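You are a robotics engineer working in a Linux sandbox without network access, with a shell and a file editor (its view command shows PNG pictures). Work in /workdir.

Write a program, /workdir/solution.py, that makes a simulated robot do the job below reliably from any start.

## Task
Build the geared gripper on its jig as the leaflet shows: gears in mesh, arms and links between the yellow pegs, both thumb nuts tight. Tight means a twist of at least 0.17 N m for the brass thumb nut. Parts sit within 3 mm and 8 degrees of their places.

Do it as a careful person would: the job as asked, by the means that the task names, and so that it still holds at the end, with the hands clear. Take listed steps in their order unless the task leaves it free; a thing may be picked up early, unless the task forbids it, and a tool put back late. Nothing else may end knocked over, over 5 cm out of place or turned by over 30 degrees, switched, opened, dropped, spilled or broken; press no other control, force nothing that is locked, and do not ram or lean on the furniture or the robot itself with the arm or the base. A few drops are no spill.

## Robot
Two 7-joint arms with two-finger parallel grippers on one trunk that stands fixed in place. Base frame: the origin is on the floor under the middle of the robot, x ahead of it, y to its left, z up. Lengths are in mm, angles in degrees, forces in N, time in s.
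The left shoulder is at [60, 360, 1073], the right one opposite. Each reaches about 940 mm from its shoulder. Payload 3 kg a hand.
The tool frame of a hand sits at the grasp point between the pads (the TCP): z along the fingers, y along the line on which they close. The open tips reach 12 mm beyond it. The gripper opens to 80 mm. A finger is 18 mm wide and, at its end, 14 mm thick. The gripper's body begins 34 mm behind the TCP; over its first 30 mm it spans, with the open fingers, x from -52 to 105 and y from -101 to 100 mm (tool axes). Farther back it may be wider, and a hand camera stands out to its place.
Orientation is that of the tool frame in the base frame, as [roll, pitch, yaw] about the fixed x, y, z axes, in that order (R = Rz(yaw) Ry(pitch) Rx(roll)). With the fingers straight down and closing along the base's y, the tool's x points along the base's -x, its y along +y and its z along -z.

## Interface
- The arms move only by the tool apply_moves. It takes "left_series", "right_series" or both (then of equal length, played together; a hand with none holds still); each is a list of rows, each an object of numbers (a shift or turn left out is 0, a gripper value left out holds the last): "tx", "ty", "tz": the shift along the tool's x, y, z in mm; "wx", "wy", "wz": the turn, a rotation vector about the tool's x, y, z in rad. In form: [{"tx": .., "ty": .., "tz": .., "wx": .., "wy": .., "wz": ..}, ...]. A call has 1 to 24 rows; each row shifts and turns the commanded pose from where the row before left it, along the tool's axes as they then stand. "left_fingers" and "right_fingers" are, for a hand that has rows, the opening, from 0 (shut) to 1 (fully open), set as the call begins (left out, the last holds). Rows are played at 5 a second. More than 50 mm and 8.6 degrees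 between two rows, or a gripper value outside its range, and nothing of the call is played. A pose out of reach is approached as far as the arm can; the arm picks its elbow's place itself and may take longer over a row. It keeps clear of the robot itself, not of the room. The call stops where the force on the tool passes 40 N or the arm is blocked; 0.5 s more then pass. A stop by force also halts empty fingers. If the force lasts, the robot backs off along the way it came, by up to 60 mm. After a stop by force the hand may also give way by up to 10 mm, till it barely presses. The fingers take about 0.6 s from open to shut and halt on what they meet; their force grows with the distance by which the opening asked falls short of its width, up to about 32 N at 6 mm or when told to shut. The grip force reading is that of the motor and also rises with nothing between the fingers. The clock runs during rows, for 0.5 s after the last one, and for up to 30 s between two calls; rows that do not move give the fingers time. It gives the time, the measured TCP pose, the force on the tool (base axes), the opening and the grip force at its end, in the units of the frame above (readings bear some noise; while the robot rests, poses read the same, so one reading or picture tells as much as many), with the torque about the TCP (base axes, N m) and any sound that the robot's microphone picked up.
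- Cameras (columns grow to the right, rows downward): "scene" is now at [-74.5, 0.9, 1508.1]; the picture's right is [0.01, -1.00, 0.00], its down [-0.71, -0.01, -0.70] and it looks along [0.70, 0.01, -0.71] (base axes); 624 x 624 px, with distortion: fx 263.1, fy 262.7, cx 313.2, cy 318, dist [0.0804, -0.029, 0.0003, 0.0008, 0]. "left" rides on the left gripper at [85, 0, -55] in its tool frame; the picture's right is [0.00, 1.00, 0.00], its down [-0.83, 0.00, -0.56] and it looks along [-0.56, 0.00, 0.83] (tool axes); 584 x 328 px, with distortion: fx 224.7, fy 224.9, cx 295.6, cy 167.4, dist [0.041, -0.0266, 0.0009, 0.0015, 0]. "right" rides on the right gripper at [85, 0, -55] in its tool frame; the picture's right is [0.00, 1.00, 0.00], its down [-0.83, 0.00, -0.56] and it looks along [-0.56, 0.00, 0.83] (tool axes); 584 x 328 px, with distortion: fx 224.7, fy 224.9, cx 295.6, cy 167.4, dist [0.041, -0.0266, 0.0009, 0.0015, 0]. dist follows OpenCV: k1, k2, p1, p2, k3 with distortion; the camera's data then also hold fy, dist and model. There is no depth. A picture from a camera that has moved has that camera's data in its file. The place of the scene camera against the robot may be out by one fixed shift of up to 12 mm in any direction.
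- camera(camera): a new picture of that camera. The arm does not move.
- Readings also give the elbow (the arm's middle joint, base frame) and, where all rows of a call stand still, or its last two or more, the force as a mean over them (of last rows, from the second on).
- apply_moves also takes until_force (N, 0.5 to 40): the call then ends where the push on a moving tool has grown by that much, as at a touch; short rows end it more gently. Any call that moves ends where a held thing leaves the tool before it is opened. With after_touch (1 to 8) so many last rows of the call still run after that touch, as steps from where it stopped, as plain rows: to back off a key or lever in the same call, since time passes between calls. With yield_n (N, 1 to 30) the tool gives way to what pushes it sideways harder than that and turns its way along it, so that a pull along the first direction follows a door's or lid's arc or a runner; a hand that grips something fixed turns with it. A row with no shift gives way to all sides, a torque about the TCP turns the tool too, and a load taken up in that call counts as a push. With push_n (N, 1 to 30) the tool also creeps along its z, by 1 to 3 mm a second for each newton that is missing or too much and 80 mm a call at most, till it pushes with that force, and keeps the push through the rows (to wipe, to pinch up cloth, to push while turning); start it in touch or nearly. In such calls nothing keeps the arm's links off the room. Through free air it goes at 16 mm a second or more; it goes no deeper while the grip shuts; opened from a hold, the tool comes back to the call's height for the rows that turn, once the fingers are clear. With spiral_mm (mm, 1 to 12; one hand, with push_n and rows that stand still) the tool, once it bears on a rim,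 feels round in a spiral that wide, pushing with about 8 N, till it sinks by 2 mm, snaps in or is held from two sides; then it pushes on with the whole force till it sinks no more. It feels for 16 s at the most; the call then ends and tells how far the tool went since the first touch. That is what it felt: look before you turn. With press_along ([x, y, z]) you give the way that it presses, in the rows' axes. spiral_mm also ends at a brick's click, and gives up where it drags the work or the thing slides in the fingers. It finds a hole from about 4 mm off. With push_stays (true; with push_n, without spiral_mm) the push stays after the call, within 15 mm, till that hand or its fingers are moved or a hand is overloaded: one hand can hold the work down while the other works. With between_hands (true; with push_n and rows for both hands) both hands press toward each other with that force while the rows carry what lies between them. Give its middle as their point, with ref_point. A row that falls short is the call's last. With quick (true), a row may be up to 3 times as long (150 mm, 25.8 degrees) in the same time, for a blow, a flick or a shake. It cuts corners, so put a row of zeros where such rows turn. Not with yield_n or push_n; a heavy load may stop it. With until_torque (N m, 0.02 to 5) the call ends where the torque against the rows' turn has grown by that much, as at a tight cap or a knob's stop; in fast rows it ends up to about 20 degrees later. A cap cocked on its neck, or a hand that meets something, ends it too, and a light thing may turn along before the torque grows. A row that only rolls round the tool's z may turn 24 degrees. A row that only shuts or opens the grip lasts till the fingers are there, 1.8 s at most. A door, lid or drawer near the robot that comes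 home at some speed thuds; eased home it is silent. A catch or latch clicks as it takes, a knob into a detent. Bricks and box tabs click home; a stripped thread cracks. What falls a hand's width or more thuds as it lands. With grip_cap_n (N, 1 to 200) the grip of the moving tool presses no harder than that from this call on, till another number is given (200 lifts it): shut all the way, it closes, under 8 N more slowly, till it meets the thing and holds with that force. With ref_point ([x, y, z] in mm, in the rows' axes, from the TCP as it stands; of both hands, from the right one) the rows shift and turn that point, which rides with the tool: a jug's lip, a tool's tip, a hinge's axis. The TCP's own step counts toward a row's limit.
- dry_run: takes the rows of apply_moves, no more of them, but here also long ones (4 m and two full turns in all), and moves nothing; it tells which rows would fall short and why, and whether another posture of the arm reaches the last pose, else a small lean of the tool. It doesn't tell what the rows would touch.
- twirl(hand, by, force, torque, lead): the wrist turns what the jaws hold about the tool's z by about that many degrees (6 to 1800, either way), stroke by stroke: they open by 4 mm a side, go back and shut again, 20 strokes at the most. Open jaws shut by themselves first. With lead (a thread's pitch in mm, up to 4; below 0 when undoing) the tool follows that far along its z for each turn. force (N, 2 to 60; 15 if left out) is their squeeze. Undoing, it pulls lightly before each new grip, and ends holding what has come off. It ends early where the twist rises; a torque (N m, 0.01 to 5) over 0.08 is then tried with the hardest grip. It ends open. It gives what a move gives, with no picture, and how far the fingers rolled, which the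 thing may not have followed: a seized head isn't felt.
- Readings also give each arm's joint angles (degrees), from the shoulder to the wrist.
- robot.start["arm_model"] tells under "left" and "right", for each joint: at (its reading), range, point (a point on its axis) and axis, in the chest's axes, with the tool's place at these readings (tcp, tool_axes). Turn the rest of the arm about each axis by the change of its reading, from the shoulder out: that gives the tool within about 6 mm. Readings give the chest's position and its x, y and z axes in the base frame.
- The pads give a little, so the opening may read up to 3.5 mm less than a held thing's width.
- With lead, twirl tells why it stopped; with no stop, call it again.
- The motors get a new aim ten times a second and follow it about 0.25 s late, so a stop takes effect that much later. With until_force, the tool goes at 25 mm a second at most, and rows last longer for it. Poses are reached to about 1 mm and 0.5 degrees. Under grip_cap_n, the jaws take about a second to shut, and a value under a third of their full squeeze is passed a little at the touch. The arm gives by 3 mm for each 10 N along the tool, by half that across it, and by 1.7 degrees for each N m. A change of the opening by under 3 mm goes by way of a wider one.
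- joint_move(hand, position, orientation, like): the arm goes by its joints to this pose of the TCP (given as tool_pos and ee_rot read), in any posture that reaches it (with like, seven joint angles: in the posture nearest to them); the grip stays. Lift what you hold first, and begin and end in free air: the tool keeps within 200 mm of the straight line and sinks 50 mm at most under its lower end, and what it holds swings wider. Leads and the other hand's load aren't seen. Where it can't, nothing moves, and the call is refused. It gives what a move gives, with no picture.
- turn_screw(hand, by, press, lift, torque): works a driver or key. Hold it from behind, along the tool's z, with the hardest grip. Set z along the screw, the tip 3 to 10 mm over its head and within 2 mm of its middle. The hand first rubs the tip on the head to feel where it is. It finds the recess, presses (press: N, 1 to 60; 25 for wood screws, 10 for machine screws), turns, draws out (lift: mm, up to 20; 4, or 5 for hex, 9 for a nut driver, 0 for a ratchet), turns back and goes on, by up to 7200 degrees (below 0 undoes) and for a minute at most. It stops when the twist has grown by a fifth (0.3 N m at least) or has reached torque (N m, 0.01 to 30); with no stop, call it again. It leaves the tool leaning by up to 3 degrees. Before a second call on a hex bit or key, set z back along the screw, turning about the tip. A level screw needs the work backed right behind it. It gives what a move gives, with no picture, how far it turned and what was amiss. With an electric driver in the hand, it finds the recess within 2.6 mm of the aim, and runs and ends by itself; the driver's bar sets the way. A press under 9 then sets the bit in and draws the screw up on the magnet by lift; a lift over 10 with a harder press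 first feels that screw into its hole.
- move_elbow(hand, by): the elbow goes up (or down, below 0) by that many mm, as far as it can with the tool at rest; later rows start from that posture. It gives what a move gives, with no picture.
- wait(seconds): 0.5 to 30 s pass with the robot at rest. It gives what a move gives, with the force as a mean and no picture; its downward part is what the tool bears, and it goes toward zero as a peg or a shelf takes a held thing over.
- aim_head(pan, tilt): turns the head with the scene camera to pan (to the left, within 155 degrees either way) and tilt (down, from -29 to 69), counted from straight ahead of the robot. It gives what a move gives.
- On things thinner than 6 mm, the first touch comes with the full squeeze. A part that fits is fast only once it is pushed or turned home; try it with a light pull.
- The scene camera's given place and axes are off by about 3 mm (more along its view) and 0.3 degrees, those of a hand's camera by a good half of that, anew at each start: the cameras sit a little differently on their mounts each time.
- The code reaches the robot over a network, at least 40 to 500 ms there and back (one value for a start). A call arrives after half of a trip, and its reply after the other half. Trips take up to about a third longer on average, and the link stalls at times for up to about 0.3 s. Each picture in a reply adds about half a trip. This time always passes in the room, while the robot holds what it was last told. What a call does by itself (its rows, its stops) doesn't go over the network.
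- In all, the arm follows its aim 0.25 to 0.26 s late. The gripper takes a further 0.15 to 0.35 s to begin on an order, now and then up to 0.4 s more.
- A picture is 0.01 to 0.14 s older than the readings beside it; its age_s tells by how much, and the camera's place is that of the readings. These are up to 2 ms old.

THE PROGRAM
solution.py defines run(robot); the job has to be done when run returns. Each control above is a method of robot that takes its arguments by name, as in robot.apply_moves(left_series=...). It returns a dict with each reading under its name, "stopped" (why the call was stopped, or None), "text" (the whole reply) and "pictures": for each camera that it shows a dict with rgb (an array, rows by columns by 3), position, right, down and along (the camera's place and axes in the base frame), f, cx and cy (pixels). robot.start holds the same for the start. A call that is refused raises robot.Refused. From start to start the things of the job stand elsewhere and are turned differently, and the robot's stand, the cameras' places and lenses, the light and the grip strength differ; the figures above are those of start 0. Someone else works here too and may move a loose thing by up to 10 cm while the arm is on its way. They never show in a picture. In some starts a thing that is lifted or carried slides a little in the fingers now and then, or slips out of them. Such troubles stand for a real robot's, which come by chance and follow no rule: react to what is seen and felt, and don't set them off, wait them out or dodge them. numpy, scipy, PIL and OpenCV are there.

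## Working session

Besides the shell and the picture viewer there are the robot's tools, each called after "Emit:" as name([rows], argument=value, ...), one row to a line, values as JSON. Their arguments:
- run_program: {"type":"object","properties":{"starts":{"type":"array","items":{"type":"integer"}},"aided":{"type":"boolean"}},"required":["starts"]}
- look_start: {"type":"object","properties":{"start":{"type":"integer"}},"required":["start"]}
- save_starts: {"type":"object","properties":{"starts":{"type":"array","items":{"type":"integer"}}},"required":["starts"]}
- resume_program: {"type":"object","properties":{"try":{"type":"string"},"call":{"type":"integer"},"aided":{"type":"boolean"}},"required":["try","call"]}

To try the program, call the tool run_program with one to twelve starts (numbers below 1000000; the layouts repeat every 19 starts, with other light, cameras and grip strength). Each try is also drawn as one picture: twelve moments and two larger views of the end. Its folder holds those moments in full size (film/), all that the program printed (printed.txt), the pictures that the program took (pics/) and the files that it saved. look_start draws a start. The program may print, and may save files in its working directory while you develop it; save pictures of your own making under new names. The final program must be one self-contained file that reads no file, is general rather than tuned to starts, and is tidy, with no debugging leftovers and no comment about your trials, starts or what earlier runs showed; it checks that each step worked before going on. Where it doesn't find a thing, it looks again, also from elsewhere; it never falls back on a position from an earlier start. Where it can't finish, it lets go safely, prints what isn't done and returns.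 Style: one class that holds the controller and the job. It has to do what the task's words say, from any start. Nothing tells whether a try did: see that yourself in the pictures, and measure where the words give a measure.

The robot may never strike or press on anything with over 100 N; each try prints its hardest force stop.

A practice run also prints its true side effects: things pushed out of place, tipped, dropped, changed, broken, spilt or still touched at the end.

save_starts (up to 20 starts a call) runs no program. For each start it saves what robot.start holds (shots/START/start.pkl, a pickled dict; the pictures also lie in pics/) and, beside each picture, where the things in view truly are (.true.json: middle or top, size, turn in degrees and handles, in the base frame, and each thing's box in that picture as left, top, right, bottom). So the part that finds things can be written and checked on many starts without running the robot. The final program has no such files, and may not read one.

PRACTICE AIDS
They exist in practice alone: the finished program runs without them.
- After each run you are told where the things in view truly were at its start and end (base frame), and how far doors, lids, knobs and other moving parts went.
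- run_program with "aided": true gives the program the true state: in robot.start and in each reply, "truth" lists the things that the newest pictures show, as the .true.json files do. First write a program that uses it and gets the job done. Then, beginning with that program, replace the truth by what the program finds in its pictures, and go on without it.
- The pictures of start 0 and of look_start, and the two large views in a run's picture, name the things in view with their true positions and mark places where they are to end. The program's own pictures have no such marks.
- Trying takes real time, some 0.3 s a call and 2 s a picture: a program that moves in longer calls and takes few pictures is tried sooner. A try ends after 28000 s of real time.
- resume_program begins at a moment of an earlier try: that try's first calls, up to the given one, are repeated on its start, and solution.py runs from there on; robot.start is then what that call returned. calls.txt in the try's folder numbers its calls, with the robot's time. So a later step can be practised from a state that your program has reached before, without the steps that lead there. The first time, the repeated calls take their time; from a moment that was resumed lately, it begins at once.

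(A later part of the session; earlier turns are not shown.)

View /tmp/b.png

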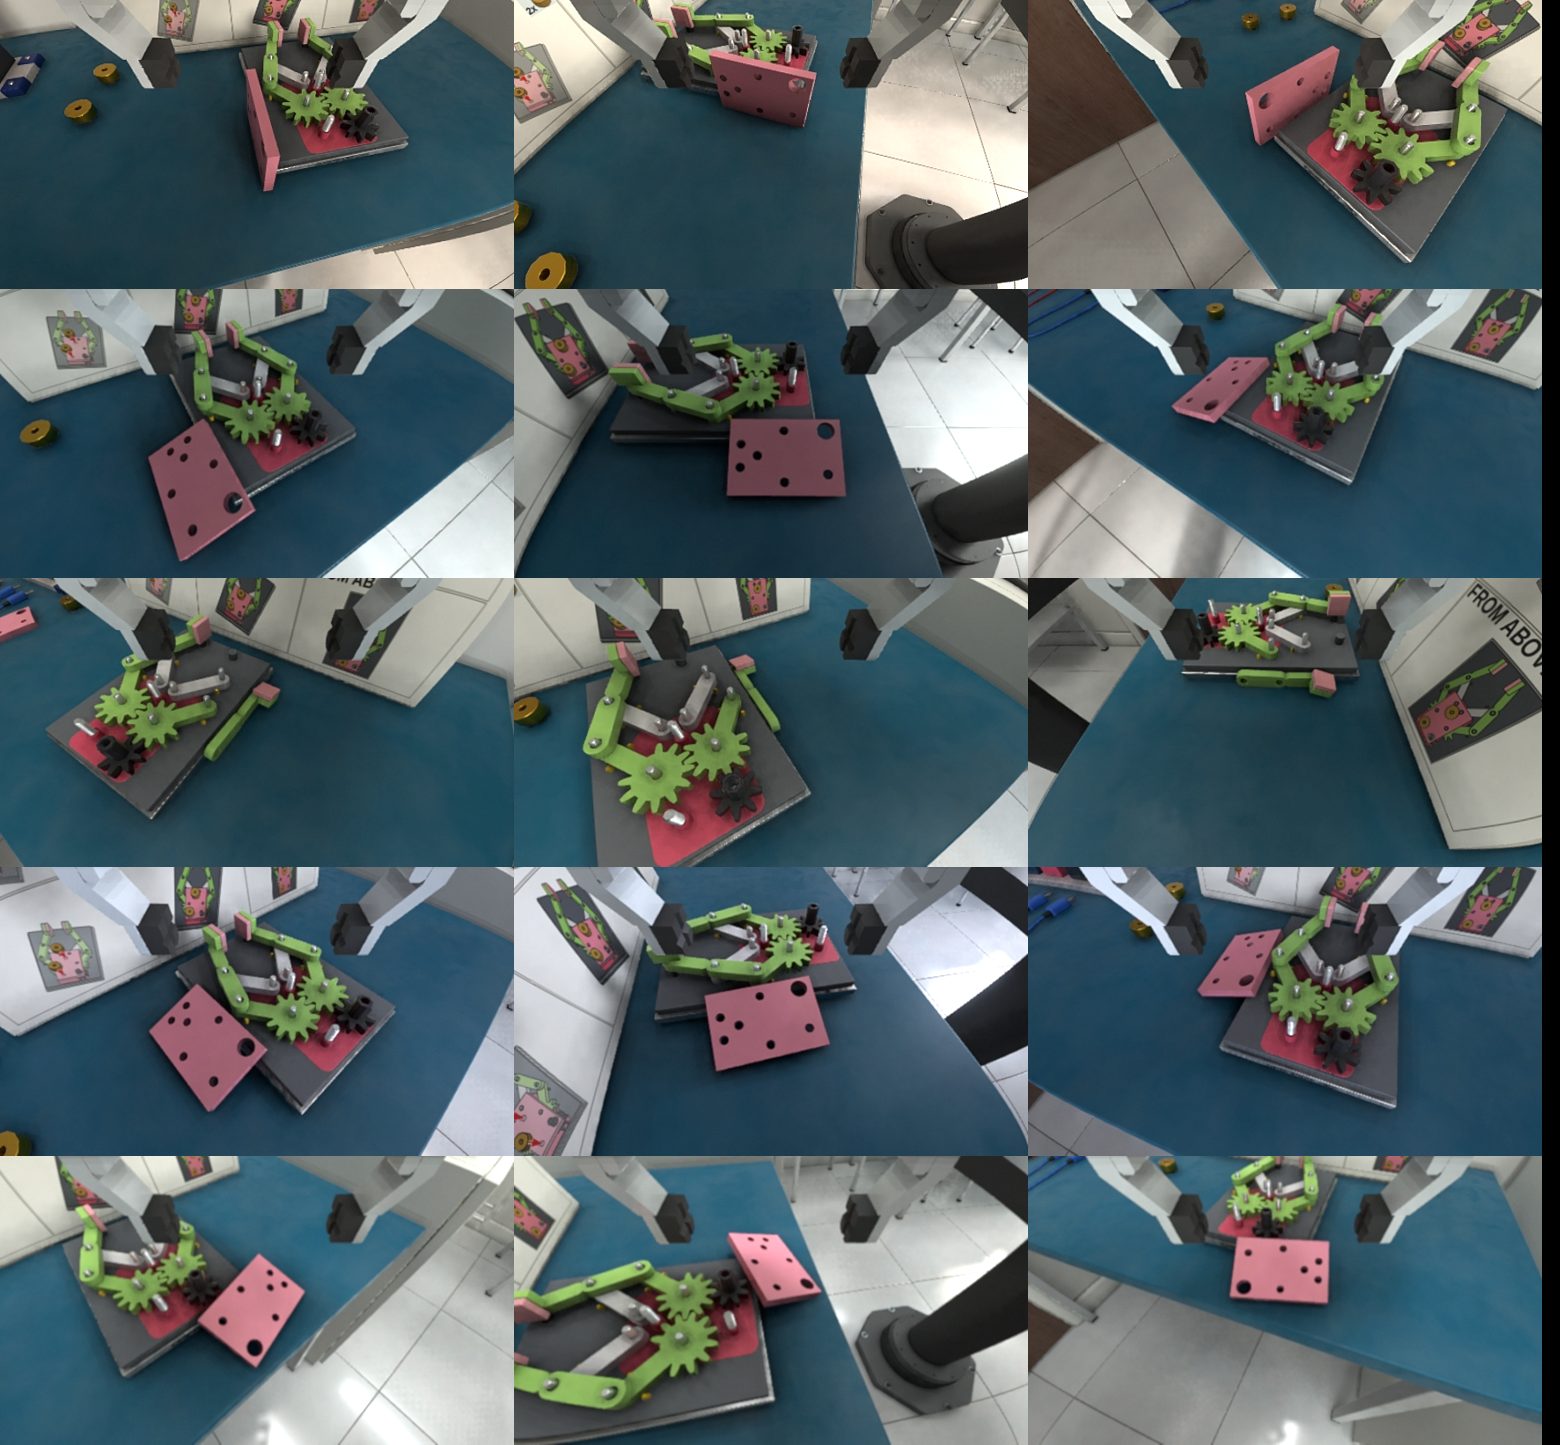

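```bash
cd /workdir; ls; ls src dev; wc -l src/*; cat src/a_shapes.py
```

```text
dev
lay.py
pics
runs
shots
solution.py
src
src_017
src_022
start0
dev:
b1.py
ba1.py
ba1_11.npy
ba1_6.npy
ba2.py
ba3.py
ba4.py
ba5.py
base.py
brief.sh
cal.pkl
calR.npy
col.py
crop.py
d1.py
d2.py
d3.py
d4.py
det.pkl
e.py
e1.py
geo.py
j1.py
load.py
m1.py
main.py
mk.sh
p1.py
pl.py
pl2.py
s1.py
sc.sh
sc1.py
sc2.py
sc3.py
show.py
st.py
sub.py
t1.py
t2.py
t3.py
v1.py
v2.py
v3.py
v4.py
v5.py
v6.py
z_debug.py

src:
a_shapes.py
b_vision.py
c_space.py
d_job.py
  218 src/a_shapes.py
  386 src/b_vision.py
  310 src/c_space.py
  743 src/d_job.py
 1657 total
"""Builds the geared gripper on its jig.

Lengths are in mm and angles in degrees; a pose is a 4x4 matrix.  A hand's pose has its
origin at the TCP, x away from the hand camera, y along the closing line and z up the fingers.
"""
from contextlib import suppress
from functools import lru_cache
from itertools import groupby, product
from types import SimpleNamespace as Record

import cv2
import numpy as np
from numpy.linalg import inv, norm
from scipy import ndimage
from scipy.spatial import KDTree
from scipy.spatial.transform import Rotation

# ---------------------------------------------------------------- geometry


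def frame(x=0.0, y=0.0, z=0.0, yaw=0.0, pitch=0.0, roll=0.0):
    pose = np.eye(4)
    pose[:3, :3] = Rotation.from_euler("xyz", [roll, pitch, yaw], degrees=True).as_matrix()
    pose[:3, 3] = x, y, z
    return pose


def moved(pose, points):
    return np.asarray(points, float) @ pose[:3, :3].T + pose[:3, 3]


def raised(pose, by):
    return frame(z=by) @ pose


def heading(pose):
    return np.degrees(np.arctan2(pose[1, 0], pose[0, 0]))


def lean(pose):
    return np.degrees(np.arccos(np.clip(pose[2, 2], -1, 1)))


def wrap(angle, period=360.0):
    return (angle + period / 2) % period - period / 2


def near(pose, other, distance, angle):
    turn = np.degrees(np.arccos(np.clip((np.sum(pose[:3, :3] * other[:3, :3]) - 1) / 2, -1, 1)))
    return norm(pose[:3, 3] - other[:3, 3]) < distance and turn < angle


def between(start, end, share):
    step = inv(start) @ end
    step[:3, :3] = Rotation.from_rotvec(share * Rotation.from_matrix(step[:3, :3]).as_rotvec()).as_matrix()
    step[:3, 3] *= share
    return start @ step


def polar(radius, angle):
    angle = np.radians(angle)
    return np.stack([radius * np.cos(angle), radius * np.sin(angle)], -1)


def at_height(points, z):
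    return np.concatenate([points, np.zeros(points.shape[:-1] + (1,)) + np.asarray(z)[..., None]], -1)


def solve(errors, values, spread, tolerance):
    """Robust least squares; spread tells how far from zero each value is likely to be."""
    for _ in range(2):
        rest = errors(values)
        slopes = np.stack([(errors(values + nudge) - rest) / 0.01 for nudge in 0.01 * np.eye(len(values))], 1)
        step, prior = np.zeros(len(values)), np.asarray(spread, float) ** -2
        for _ in range(6):
            weighted = slopes.T / (1 + ((rest + slopes @ step) / tolerance) ** 2)
            step = -np.linalg.solve(weighted @ slopes + np.diag(prior), weighted @ rest + prior * values)
        values = values + step
    return values


# ---------------------------------------------------------------- shapes: each is a list of prisms


def disc(x, y, radius, corners=24):
    return polar(radius, np.arange(corners) * 360 / corners) + (x, y)


def box(x0, x1, y0, y1):
    (x0, x1), (y0, y1) = sorted((x0, x1)), sorted((y0, y1))
    return np.array([(x0, y0), (x1, y0), (x1, y1), (x0, y1)], float)


def hull(*outlines):
    return cv2.convexHull(np.vstack(outlines).astype(np.float32))[:, 0].astype(float)


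def bar(start, end, radius):
    return hull(disc(*start, radius), disc(*end, radius))


def cog(flank, angles):
    """Outline of a gear; flank lists (radius, half width) of a tooth from root to tip."""
    tooth = np.array([(r, -w) for r, w in flank] + list(flank[::-1]))
    return np.vstack([moved(frame(yaw=a), at_height(tooth, 0))[:, :2] for a in angles])


def prism(colour, outline, low, high, holes=()):
    """A prism, with points and outward normals spread along its outline and its holes."""
    rings = [outline] + [disc(*hole)[::-1] for hole in holes]
    points, normals, inner = [], [], []
    for number, ring in enumerate(rings):
        for a, b in zip(ring, np.roll(ring, -1, 0)):
            count = max(1, round(norm(b - a) / 2))
            points += [a + (b - a) * (k + 0.5) / count for k in range(count)]
            normals += [np.array([b[1] - a[1], a[0] - b[0], 0]) / norm(b - a)] * count
            inner += [number > 0] * count
    levels = np.linspace(low, high, int(np.ceil((high - low) / 2)) + 1)
    return Record(colour=colour, outline=outline, low=low, high=high,
                  slices=np.array([at_height(np.vstack(rings), z) for z in levels]),
                  ends=np.cumsum([0] + [len(ring) for ring in rings]),
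                  points=np.array(points), normals=np.array(normals), inner=np.array(inner))


def joined(*solids):
    """Prisms as one shape, without the edge points where one runs into another."""
    for solid in solids:
        probes = solid.points + 0.5 * solid.normals[:, :2]
        covers = [other.outline.astype(np.float32) for other in solids
                  if other is not solid and other.low < solid.high <= other.high]
        keep = [all(cv2.pointPolygonTest(cover, tuple(probe), False) < 0 for cover in covers) for probe in probes]
        solid.points, solid.normals, solid.inner = solid.points[keep], solid.normals[keep], solid.inner[keep]
    return list(solids)


def pin(x, y, low, high, radius=2.6, colour="steel"):
    return prism(colour, disc(x, y, radius, 10), low, high)


ARM, ARM_ANGLE, JAW_SPAN, JAW_SLANT = 44.6, 37.5, (33.75, -11), 18.05
GEAR_PIN, LINK_PIN, PINION_PIN = (0, 20), (33.75, 9), (-33.3, -20)
STUDS = (20.8, 0), (-32.8, 14)
PEGS = (67.8, 23.6), (56.6, 38.1), (34.0, 34.7), (22.6, 49.1)
JIG_HEIGHT, COVER_SEAT, THICKNESS = 17.8, 8.3, 8.0


def both_sides(places):
    return [(x, side * y) for x, y in places for side in (1, -1)]


def jaw_shape(side):
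    return joined(prism("green", bar((0, 0), (33.75, -11 * side), 7.6), 0, 8, [(0, 0, 3.2), (33.75, -11 * side, 3.2)]),
                  prism("green", bar((44, -15 * side), (70, -25.1 * side), 6.3), 0, 8),
                  prism("green", box(61.1, 82.9, -21.2 * side, -28.2 * side), 0, 22),
                  prism("pink", box(61.1, 82.9, -28.2 * side, -34.2 * side), 0, 22))


SHAPES = {
    "jig": [prism("grey", box(-55, 125, -65, 65), -JIG_HEIGHT, -0.1),
            prism("red", hull(*[disc(-42, y, 8) for y in (26, -26)], *[disc(34, y, 12) for y in (22, -22)]), 0, 0),
            pin(*PINION_PIN, 0, 14)]
    + [pin(x, y, 0, 18.3) for x, y in both_sides([GEAR_PIN, LINK_PIN])]
    + [pin(x, y, 0, 25.5, 3.0) for x, y in STUDS]
    + [pin(x, y, 0, 4.5, 1.6, "yellow") for x, y in both_sides(PEGS)]
    + [pin(x, y, 0, 8, 4.0, "grey") for x, y in both_sides([(110, 22)])],
    "gear arm": joined(
        prism("green", np.vstack([cog([(15.5, 2.67), (19.5, 2.37), (22.9, 1.45)], 7.5 + 30 * np.arange(1, 11)),
                                  polar(15.7, [-34, -20, 0])]), 0, 8, [(0, 0, 3.05)]),
        prism("green", bar((12, 0), (ARM, 0), 6.6), 0, 8), pin(ARM, 0, 8, 20)),
    "link": [prism("white", bar((0, 0), (ARM, 0), 6.7), 0, 8, [(0, 0, 3.0)]), pin(ARM, 0, 8, 20)],
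    "pinion": [prism("black", cog([(8.8, 2.3), (13.0, 2.3), (16.2, 1.2)], 22.5 + 45 * np.arange(8)), 0, 8),
               prism("black", disc(0, 0, 6.0, 8), 8, 26)],
    "left jaw": jaw_shape(1),
    "right jaw": jaw_shape(-1),
    "cover": [prism("pink", box(-44.8, 43.1, -29.6, 29.6), 0, 8,
                    [(x, y, 3.4) for x, y in both_sides([GEAR_PIN, LINK_PIN]) + list(STUDS)]
                    + [(*PINION_PIN, 6.85)])],
    "nut": [prism("brass", disc(0, 0, 12.5), 4.5, 15, [(0, 0, 3.0)]), pin(0, 0, 0, 4.5, 6.0, "collar")],
}
PARTS = [kind for kind in SHAPES if kind != "jig"]
SYMMETRY = {"pinion": 45, "nut": 15}
# Poses that look much like the true one from afar.
LOOKALIKES = {"link": [frame(ARM, yaw=180)], "cover": [frame(-1.7, yaw=180)], "pinion": [frame(yaw=15), frame(yaw=30)]}
# A finger in three steps from its tip: thickness, lower and upper end.
FINGER = (14, -12, 10), (20, 10, 19), (26, 19, 34)


def fingers(opening):
    return [prism("finger", box(-9, 9, side * opening / 2, side * (opening / 2 + thickness)), low, high)
            for side in (1, -1) for thickness, low, high in FINGER]


def thing(kind, pose):
    return Record(kind=kind, shape=SHAPES[kind], pose=pose, fresh=False)


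def carried(things, pose):
    """The things, moved as one body that brings the first of them to the pose."""
    return [thing(item.kind, pose @ inv(things[0].pose) @ item.pose) for item in things]


def rim(item):
    return moved(item.pose, np.vstack([at_height(solid.points, solid.low) for solid in item.shape]))


def bottom(item):
    return min(moved(item.pose, solid.slices)[..., 2].min() for solid in item.shape)


def middle(item):
    outline = np.vstack([solid.outline for solid in item.shape])
    return moved(item.pose, [*(outline.min(0) + outline.max(0)) / 2, THICKNESS / 2])


def footprint(kind):
    return sum(cv2.contourArea(solid.outline.astype(np.float32)) for solid in SHAPES[kind])
```

```bash
cd /workdir; cat src/b_vision.py
```

```text
# ---------------------------------------------------------------- vision

# Logarithms of red over green and of blue over green.
HUES = {"table": (-0.67, 0.22), "blue": (-0.75, 0.75), "neutral": (0.0, 0.03), "green": (-0.24, -0.62),
        "brass": (0.25, -1.0), "pink": (0.49, 0.13), "red": (0.92, 0.22)}
# Logarithm of the brightness over that of the table.
SHADES = {"black": (-9, 0.25), "dark": (-9, -0.45), "grey": (-0.35, 0.6), "white": (0.5, 9)}
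# What falls off across the upper edge of a thing of this colour; across the whole outline of a black one.
CONTRASTS = {"green": lambda r, g, b: g, "white": lambda r, g, b: g, "brass": lambda r, g, b: r,
             "pink": lambda r, g, b: 0.6 * r + 0.4 * b, "red": lambda r, g, b: r - g,
             "black": lambda *rgb: -np.ptp(rgb, axis=0)}
FLAT = 30, 30, 0, 30, 0, 0
# The share of its edges that must be found for a thing to count as seen.
SURE = {"jig": 0.5, "gear arm": 0.65, "link": 0.7, "pinion": 0.42, "left jaw": 0.6, "right jaw": 0.6,
        "cover": 0.65, "nut": 0.6}


def camera_pose(picture):
    pose = frame(*picture["position"])
    pose[:3, :3] = Rotation.from_matrix(np.transpose([picture[axis] for axis in ("right", "down", "along")])).as_matrix()
    return pose


def make_view(picture, pose, occluders=()):
    """A picture, taken by a camera at pose, with a mask for each colour."""
    rgb = picture["rgb"].astype(np.float32)
    log = np.log(cv2.GaussianBlur(rgb, (0, 0), 0.8) + 1)
    hue = np.argmin([np.hypot(log[..., 0] - log[..., 1] - red, log[..., 2] - log[..., 1] - blue)
                     for red, blue in HUES.values()], axis=0)
    masks = {name: hue == number for number, name in enumerate(HUES)}
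    shade = log[..., 1] - np.median(log[..., 1][masks["table"]] if masks["table"].any() else log[..., 1])
    masks.update({name: masks["neutral"] & (low < shade) & (shade < high) for name, (low, high) in SHADES.items()})
    masks["blackish"] = grown(masks["black"], 2)
    masks["lit table"] = masks["table"] & (np.abs(shade) < 0.55)
    return Record(rgb=rgb, pose=pose, occluders=list(occluders), masks=masks, dist=picture["dist"],
                  focal=np.array([picture["f"], picture["fy"]]), centre=np.array([picture["cx"], picture["cy"]]))


def project(view, points):
    local = (points - view.pose[:3, 3]) @ view.pose[:3, :3]
    depth = np.maximum(local[..., 2:], norm(local[..., :2], axis=-1, keepdims=True) / 20 + 1e-6)
    x, y = np.moveaxis(local[..., :2] / depth, -1, 0)
    k1, k2, p1, p2, _ = view.dist
    square = np.minimum(x * x + y * y, 3.0)
    radial = 1 + k1 * square + k2 * square ** 2
    lens = [x * radial + 2 * p1 * x * y + p2 * (square + 2 * x * x),
            y * radial + 2 * p2 * x * y + p1 * (square + 2 * y * y)]
    return np.stack(lens, -1) * view.focal + view.centre


def sample(image, pixels, outside=0.0, method=cv2.INTER_LINEAR):
    where = np.asarray(pixels, np.float32).reshape(len(pixels), -1, 2)
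    values = cv2.remap(image.astype(np.float32, copy=False), where, None, method, borderValue=outside)
    return values.reshape(pixels.shape[:-1])


def paint(things, to_pixels, size, value):
    """Draws things slice by slice from below; value(thing, prism, height) gives each slice's shade."""
    slices = []
    for item in things:
        for solid in item.shape:
            points = moved(item.pose, solid.slices)
            pixels = np.round(8 * to_pixels(points)).astype(np.int32)
            slices += [(height, item, solid, rings) for height, rings in zip(points[..., 2].max(1), pixels)]
    image = np.zeros(size, np.float32)
    for height, item, solid, rings in sorted(slices, key=lambda entry: entry[0]):
        polygons = [rings[start:end] for start, end in zip(solid.ends, solid.ends[1:])]
        cv2.fillPoly(image, polygons, float(value(item, solid, height)), shift=3)
    return image


def outline_mask(view, things):
    return paint(things, lambda points: project(view, points), view.rgb.shape[:2], lambda *_: 1) > 0


def trace(view, things, others, span):
    """Finds the edges of things within span pixels of where they are expected.

    Gives the edge points, their places and normals in the picture, and how many should have shown.
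    """
    colours = list(CONTRASTS)
    own = {id(item) for item in things}

    def label(item, solid, _):
        return (colours + ["steel", solid.colour]).index(solid.colour) + 1 + 10 * (id(item) in own)

    labels = paint(things + list(others) + view.occluders, lambda p: project(view, p), view.rgb.shape[:2], label)
    steps = np.arange(-span - 2, span + 2.1, 0.5)
    found, expected = [(np.zeros((0, 3)), np.zeros((0, 2)), np.zeros((0, 2)))], 0
    for item, solid in [(item, solid) for item in things for solid in item.shape if solid.colour in colours]:
        eye = moved(inv(item.pose), view.pose[:3, 3])
        near, far = (solid.high, solid.low) if eye[2] > solid.low else (solid.low, solid.high)
        side_shows = np.sum((eye[:2] - solid.points) * solid.normals[:, :2], 1) > 0
        whole = solid.colour == "black" or lean(item.pose) > 50
        local = at_height(solid.points, np.where(side_shows & whole, far, near))
        points = moved(item.pose, local)
        pixels = project(view, points)
        along = project(view, moved(item.pose, local + 0.2 * np.cross((0, 0, 1), solid.normals))) - pixels
        along /= norm(along, axis=1, keepdims=True) + 1e-9
        out = along[:, ::-1] * (1, -1)
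        out *= np.sign(np.sum(out * (project(view, moved(item.pose, local + 0.2 * solid.normals)) - pixels), 1))[:, None]
        number = colours.index(solid.colour) + 1
        inside = sample(labels, pixels - 1.5 * out, -1, cv2.INTER_NEAREST)
        beyond = sample(labels, pixels + 2.0 * out, -1, cv2.INTER_NEAREST)
        if whole:
            open_edge = (beyond % 10 < len(colours) + 1) & (beyond % 10 != number)
        else:
            open_edge = (solid.inner | side_shows | (beyond % 10 != number)) & (beyond % 10 != len(colours) + 1)
        shows = (inside == number + 10) & (beyond >= 0) & open_edge
        expected += shows.sum()
        lines = pixels[:, None] + steps[:, None] * out[:, None]
        contrast = CONTRASTS[solid.colour](*cv2.split(view.rgb))
        profile = np.mean([sample(contrast, lines + k * along[:, None]) for k in (-0.7, 0, 0.7)], 0)
        fall = -2 * ndimage.gaussian_filter1d(profile, 1.4, axis=1, order=1)
        mask = view.masks[{"white": "neutral", "black": "blackish"}.get(solid.colour, solid.colour)]
        coloured = sample(mask, lines - 2.0 * out[:, None]) > 0.3
        peak = (fall >= np.roll(fall, 1, 1)) & (fall >= np.roll(fall, -1, 1)) & (np.abs(steps) <= span)
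        strength = fall * (peak & coloured) / (1 + (steps / span) ** 2)
        best, rows = np.clip(strength.argmax(1), 1, len(steps) - 2), np.arange(len(pixels))
        before, top, after = (fall[rows, best + k] for k in (-1, 0, 1))
        offset = steps[best] + 0.25 * (before - after) / np.minimum(before - 2 * top + after, -1e-6)
        good = shows & (strength[rows, best] > 2.0)
        found.append((points[good], (pixels + offset[:, None] * out)[good], out[good]))
    return (*map(np.vstack, zip(*found)), expected)


def edge_errors(view, edges, change=np.eye(4)):
    points, pixels, normals, _ = edges
    return np.sum((project(view, moved(change, points)) - pixels) * normals, 1)


def fit(views, things, others=(), freedom=FLAT, pivot=None, spans=(5, 3, 2)):
    """Moves things as one body onto their edges in the views.

    freedom tells how far they may be off about the pivot: x, y, z, yaw, pitch, roll.
    Gives the first thing's pose and the share of the expected edges that were found there.
    """
    pivot = things[0].pose if pivot is None else pivot
    free = np.flatnonzero(freedom)

    def change(values):
        return pivot @ frame(*np.eye(6)[:, free] @ values) @ inv(pivot)

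    values = np.zeros(len(free))
    for span in spans:
        current = change(values)
        edges = [trace(view, carried(things, current @ things[0].pose), others, span) for view in views]

        def errors(trial):
            step = change(trial) @ inv(current)
            return np.concatenate([edge_errors(view, found, step) for view, found in zip(views, edges)])

        values = solve(errors, values, np.array(freedom)[free], span / 5)
    expected = sum(found[3] for found in edges)
    return change(values) @ things[0].pose, np.sum(np.abs(errors(values)) < 0.8) / max(expected, 25)


def search(view, things, height, centre, radius, period=360, count=3, cell=3.0):
    """Likely poses, with scores, of the body that things make up, lying level with its middle near the centre."""
    anchor = frame(*moved(inv(things[0].pose), middle(things[0]))[:2])
    colours = list({solid.colour for item in things for solid in item.shape} & set(view.masks))
    eye, centre, reach = view.pose[:3, 3], np.array(centre[:2]), int(radius / cell)
    half = int((norm(np.ptp(rim(things[0])[:, :2], axis=0)) / 2 + 40) / cell)
    axis = cell * np.arange(-half - reach, half + reach + 1)
    ground = np.stack(np.meshgrid(centre[0] + axis, centre[1] + axis), -1)
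    pixels, hidden = project(view, at_height(ground, height)), outline_mask(view, view.occluders)
    seen = [sample(np.where(hidden, 0.3, view.masks[colour]), pixels, 0.3) for colour in colours]

    def to_cells(points):
        on_ground = eye[:2] + (points[..., :2] - eye[:2]) * (height - eye[2]) / (points[..., 2:] - eye[2])
        return 2 * ((on_ground - centre) / cell + half) + 0.5

    turns, scores = np.arange(0, period, 5.0), []
    for turn in turns:
        plan = paint(carried(things, frame(*centre, height, turn) @ inv(anchor)), to_cells, (4 * half + 2,) * 2,
                     lambda _, solid, __: (colours + [solid.colour]).index(solid.colour) + 1)
        score = 0
        for number, image in enumerate(seen, 1):
            face = plan == number
            border = grown(face, 5) & ~face & (plan <= len(colours))
            weights = 4 * (face - border * face.sum() / max(border.sum(), 1)) / np.sum(plan > 0)
            weights = cv2.resize(weights.astype(np.float32), None, fx=0.5, fy=0.5, interpolation=cv2.INTER_AREA)
            score = score + cv2.matchTemplate(image, weights, cv2.TM_CCORR)
        scores.append(score)
    scores, poses = np.array(scores), []
    for _ in range(min(count, len(turns))):
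        turn, row, column = np.unravel_index(scores.argmax(), scores.shape)
        poses.append((frame(*ground[row + half, column + half], height, turns[turn]) @ inv(anchor), scores.max()))
        scores[np.abs(wrap(turns - turns[turn], period)) < period / 10] = -1
    return poses


def ground_point(view, pixel, height):
    ray = cv2.undistortPoints(np.array([[(pixel - view.centre) / view.focal]]), np.eye(3), np.array(view.dist))
    ray = view.pose[:3, :3] @ [*ray.ravel(), 1]
    return view.pose[:3, 3] + ray * (height - view.pose[2, 3]) / min(ray[2], -0.01)


def grown(mask, pixels):
    return cv2.dilate(mask.astype(np.uint8), np.ones((2 * pixels + 1,) * 2, np.uint8)) > 0


def patches(mask):
    """The connected patches of a mask, largest first, each with its middle pixel."""
    mask = cv2.morphologyEx(mask.astype(np.uint8), cv2.MORPH_OPEN, np.ones((3, 3), np.uint8))
    _, labels, stats, middles = cv2.connectedComponentsWithStats(mask)
    return [(labels == number, middles[number]) for number in np.argsort(-stats[1:, 4])[:12] + 1
            if stats[number, 4] >= 40]


def in_sight(view, item, others=()):
    """The share of a thing that the view shows, and how much of that has the thing's colour."""
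    plain = Record(**{**vars(view), "centre": view.centre + 150})
    whole = paint([item], lambda points: project(plain, points), np.add(view.rgb.shape[:2], 300), lambda *_: 1)
    shown = paint([item, *others, *view.occluders], lambda points: project(view, points), view.rgb.shape[:2],
                  lambda owner, *_: owner is item) > 0
    colours = {solid.colour for solid in item.shape} & set(view.masks)
    coloured = np.any([view.masks[name] for name in colours | ({"grey"} if "white" in colours else set())], 0)
    return np.array([shown.sum() / max(whole.sum(), 1), coloured[shown].sum() / max(shown.sum(), 1)])


def misfit(view, item, region):
    """How much of the colour spread in a region of the picture the faces of a thing leave unexplained."""
    def face(_, solid, height):
        top = height > moved(item.pose, at_height(solid.outline, solid.high))[:, 2].max() - 0.01
        return 1 + 2 * [other.colour for other in item.shape].index(solid.colour) + top

    faces = paint([item], lambda points: project(view, points), region.shape, face)[region]
    colours = view.rgb[region]
    spread = sum(colours[faces == number].var(0).sum() * np.mean(faces == number) for number in np.unique(faces))
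    return spread / colours.var(0).sum()


def on_table(view, patch, explained):
    patch, explained, table = (np.pad(mask, 8) for mask in (patch, explained, view.masks["table"]))
    around = grown(patch, 8) & ~grown(patch, 4) & ~explained
    return table[around].sum() > 0.5 * around.sum()


def recognise(view, patch, centre, kinds, height, others):
    """The part that best explains a patch of colour, or None."""
    tries, first = [], np.clip(5 * view.focal[0] // norm(centre - view.pose[:3, 3]), 7, 12)
    for kind in kinds:
        for pose, score in search(view, [thing(kind, frame())], height, centre, 33, SYMMETRY.get(kind, 360)):
            for other in [frame(), *LOOKALIKES.get(kind, [])] if score > 0.4 else []:
                found, quality = fit([view], [thing(kind, pose @ other)], others, spans=(first, 7, 4, 2, 2))
                if quality > SURE[kind]:
                    tries.append(thing(kind, found))
    explained = outline_mask(view, others + view.occluders)
    region = grown(patch | outline_mask(view, tries), 2) & ~explained
    best = min(tries, key=lambda item: misfit(view, item, region), default=None)
    if best and np.all(in_sight(view, best, others) > (0.75, 0.45)):
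        outline = outline_mask(view, [best])
        return best if on_table(view, outline, explained) and patch.sum() < 2.5 * outline.sum() else None
    return None


def detect(view, kinds, height, others):
    """The parts of these kinds that lie level on the table, besides the things that are known."""
    found = []
    for colour in dict.fromkeys(SHAPES[kind][0].colour for kind in kinds):
        explained = grown(outline_mask(view, others + found + view.occluders), 2)
        for patch, pixel in patches(view.masks[colour] & ~explained):
            centre = ground_point(view, pixel, height + THICKNESS / 2)
            distance = norm(centre - view.pose[:3, 3])
            area = patch.sum() * (distance / view.focal[0]) ** 2
            if distance < 420 and area < 20000 and on_table(view, patch, explained):
                alike = [kind for kind in kinds if SHAPES[kind][0].colour == colour and area > 0.4 * footprint(kind)]
                item = recognise(view, patch, centre, alike, height, others + found)
                found += [item] if item else []
    return found


def stray_masks(view, kind, others, ground):
    """Where a view leaves room for this part, and where it shows the part's colour on nothing that is known."""
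    colours = {solid.colour for solid in SHAPES[kind]} & set(CONTRASTS)
    coloured = np.any([view.masks[{"black": "dark"}.get(colour, colour)] for colour in colours], 0)
    colours |= {"pink": {"red"}, "white": {"steel"}, "brass": {"yellow"}}.get(SHAPES[kind][0].colour, set())
    known = paint(others, lambda points: project(view, points), coloured.shape, lambda _, solid, __: solid.colour in colours)
    hidden, before_ground = outline_mask(view, view.occluders), np.zeros(coloured.shape, bool)
    pixels = project(view, ground).astype(int)[:, ::-1]
    before_ground[tuple(pixels[np.all((pixels >= 0) & (pixels < coloured.shape), 1)].T)] = True
    return coloured | hidden, coloured & grown(before_ground, 5) & ~grown(known > 0, 2) & ~grown(hidden, 4)


def surface(kind):
    """Points on the coloured faces of a part, counted from its middle."""
    points = []
    for solid in [solid for solid in SHAPES[kind] if solid.colour in CONTRASTS]:
        grid = product(*[np.arange(low, high, 3) for low, high in zip(solid.outline.min(0), solid.outline.max(0))])
        inside = [point for point in grid if cv2.pointPolygonTest(solid.outline.astype(np.float32), point, False) > 0]
        points += [at_height(np.vstack([inside, solid.points]), z) for z in (solid.low, solid.high)]
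    return np.vstack(points) - middle(thing(kind, frame()))


def evolve(views, masks, kind, lump, roll):
    """Poses of a part's middle, rolled about so far either way, that fit the masks round a lump; best first."""
    random, gaps, wanted = np.random.default_rng(0), [], []
    points = random.permutation(surface(kind))[:200]
    for view, (allowed, fresh) in zip(views, masks):
        pixels = random.permutation(np.argwhere(fresh)[:, ::-1]).astype(np.float32)
        wanted.append(pixels[KDTree(project(view, lump)).query(pixels)[0] < 8][:50])
        gaps.append(ndimage.distance_transform_edt(~allowed).clip(0, 8))

    def mismatch(values):
        turns = Rotation.from_euler("xyz", values[:, :2:-1], degrees=True).as_matrix()
        total = np.maximum(np.hypot(values[:, 4], np.abs(values[:, 5]) - roll) - 55, 0)
        for view, gap, pixels in zip(views, gaps, wanted):
            drawn = project(view, points @ turns.transpose(0, 2, 1) + values[:, None, :3]).astype(np.float32)
            squares = (np.sum(drawn ** 2, 2, keepdims=True) - 2 * drawn @ pixels.T).min(1) + np.sum(pixels ** 2, 1)
            total += sample(gap, drawn, 1).mean(1) + np.sqrt(squares.clip(0, 144)).sum(1) / max(len(pixels), 1)
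        return total

    best = np.array([[*lump.mean(0), 10 * number, 0, roll * (-1) ** number] for number in range(36)])
    for spread in np.geomspace(1.5, 0.1, 20):
        steps = random.normal(size=(len(best), 16, 6)) * (5, 5, 4, 15, 15, 15) * (np.arange(16) > 0)[:, None]
        values = best[:, None] + spread * steps
        costs = mismatch(values.reshape(-1, 6)).reshape(len(best), -1)
        best = values[np.arange(len(best)), costs.argmin(1)]
    return [frame(*values) for values in best[np.argsort(costs.min(1))]]


def find_stray(views, kind, others, space, inside, ground):
    """A part that may lie askew, at the inside points of a grid and seen against the ground points; or None."""
    masks, home = [stray_masks(view, kind, others, ground) for view in views], frame(*-middle(thing(kind, frame())))
    votes = [sample(0.6 * allowed + 0.4 * fresh, project(view, space)) for view, (allowed, fresh) in zip(views, masks)]
    labels = ndimage.label(np.mean(votes, 0) * inside > 0.83)[0]
    sizes = np.bincount(labels.ravel())[1:]
    best, most = None, 0.85 * SURE[kind]
    for label, roll in product([label + 1 for label in np.argsort(-sizes)[:3] if sizes[label] > 10], (0, 90)):
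        guesses = []
        for guess in evolve(views, masks, kind, space[labels == label], roll):
            if not any(near(guess, other, 1.5, 4) for other in guesses):
                guesses += [guess @ home @ other @ inv(home) for other in [frame(), *LOOKALIKES.get(kind, [])]]
        for guess in guesses[:16]:
            pose, quality = fit(views, [thing(kind, guess @ home)], others, (5, 5, 5, 10, 10, 10), guess, (5, 3, 2, 2))
            quality *= 0.9 if lean(pose) > 50 else 1
            if quality > most and np.mean([fresh[outline_mask(view, [thing(kind, pose)])].sum()
                                           for view, (_, fresh) in zip(views, masks)]) > 0.2 * footprint(kind):
                best, most = thing(kind, pose), quality
        if most > 0.8:
            break
    return best


def spot_jig(view):
    """The jig, found by its red plate, whose size in the picture also tells its height; or None."""
    plate = cv2.contourArea(SHAPES["jig"][1].outline.astype(np.float32))
    for patch, _ in patches(view.masks["red"])[:4]:
        rim = cv2.convexHull(cv2.findNonZero(patch.astype(np.uint8)))[:, 0].astype(float)
        below = np.array([ground_point(view, pixel, view.pose[2, 3] - 100)[:2] for pixel in rim], np.float32)
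        height = view.pose[2, 3] - 100 * np.sqrt(plate / max(cv2.contourArea(below), 1))
        if not 80 < view.pose[2, 3] - height < 500:
            continue
        centre = ground_point(view, rim.mean(0), height)
        for guess, score in search(view, [thing("jig", frame())], height, centre, 60, count=1):
            pose, quality = fit([view], [thing("jig", guess)], (), (30, 30, 30, 30, 0, 0), spans=(6, 4, 2))
            if score > 0.35 and quality > 0.7:
                return thing("jig", pose)
    return None


def adjust_camera(views, guesses, jig):
    """The correction of the camera's pose that makes views of the jig agree.

    Sets the views right, and also gives the jig's pose and the share of its edges that fit.
    """
    reported, values = [view.pose for view in views], np.zeros(9)

    def jig_pose(trial):
        return jig @ frame(*trial[6:8], 0, trial[8])

    def errors(trial):
        for view, pose in zip(views, reported):
            view.pose = pose @ frame(*trial[:6])
        return np.concatenate([edge_errors(view, found, jig_pose(trial) @ inv(guess))
                               for view, found, guess in zip(views, edges, guesses)])

    for tolerance in (5, 0.4, 0.4):
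        edges = [trace(view, [thing("jig", guess)], (), 2) for view, guess in zip(views, guesses)]
        values = solve(errors, values, (10, 10, 10, 1, 1, 1, 30, 30, 30), tolerance)
        quality = np.sum(np.abs(errors(values)) < 0.8) / sum(found[3] for found in edges)
        guesses = [jig_pose(values)] * len(views)
    return frame(*values[:6]), jig_pose(values), quality
```

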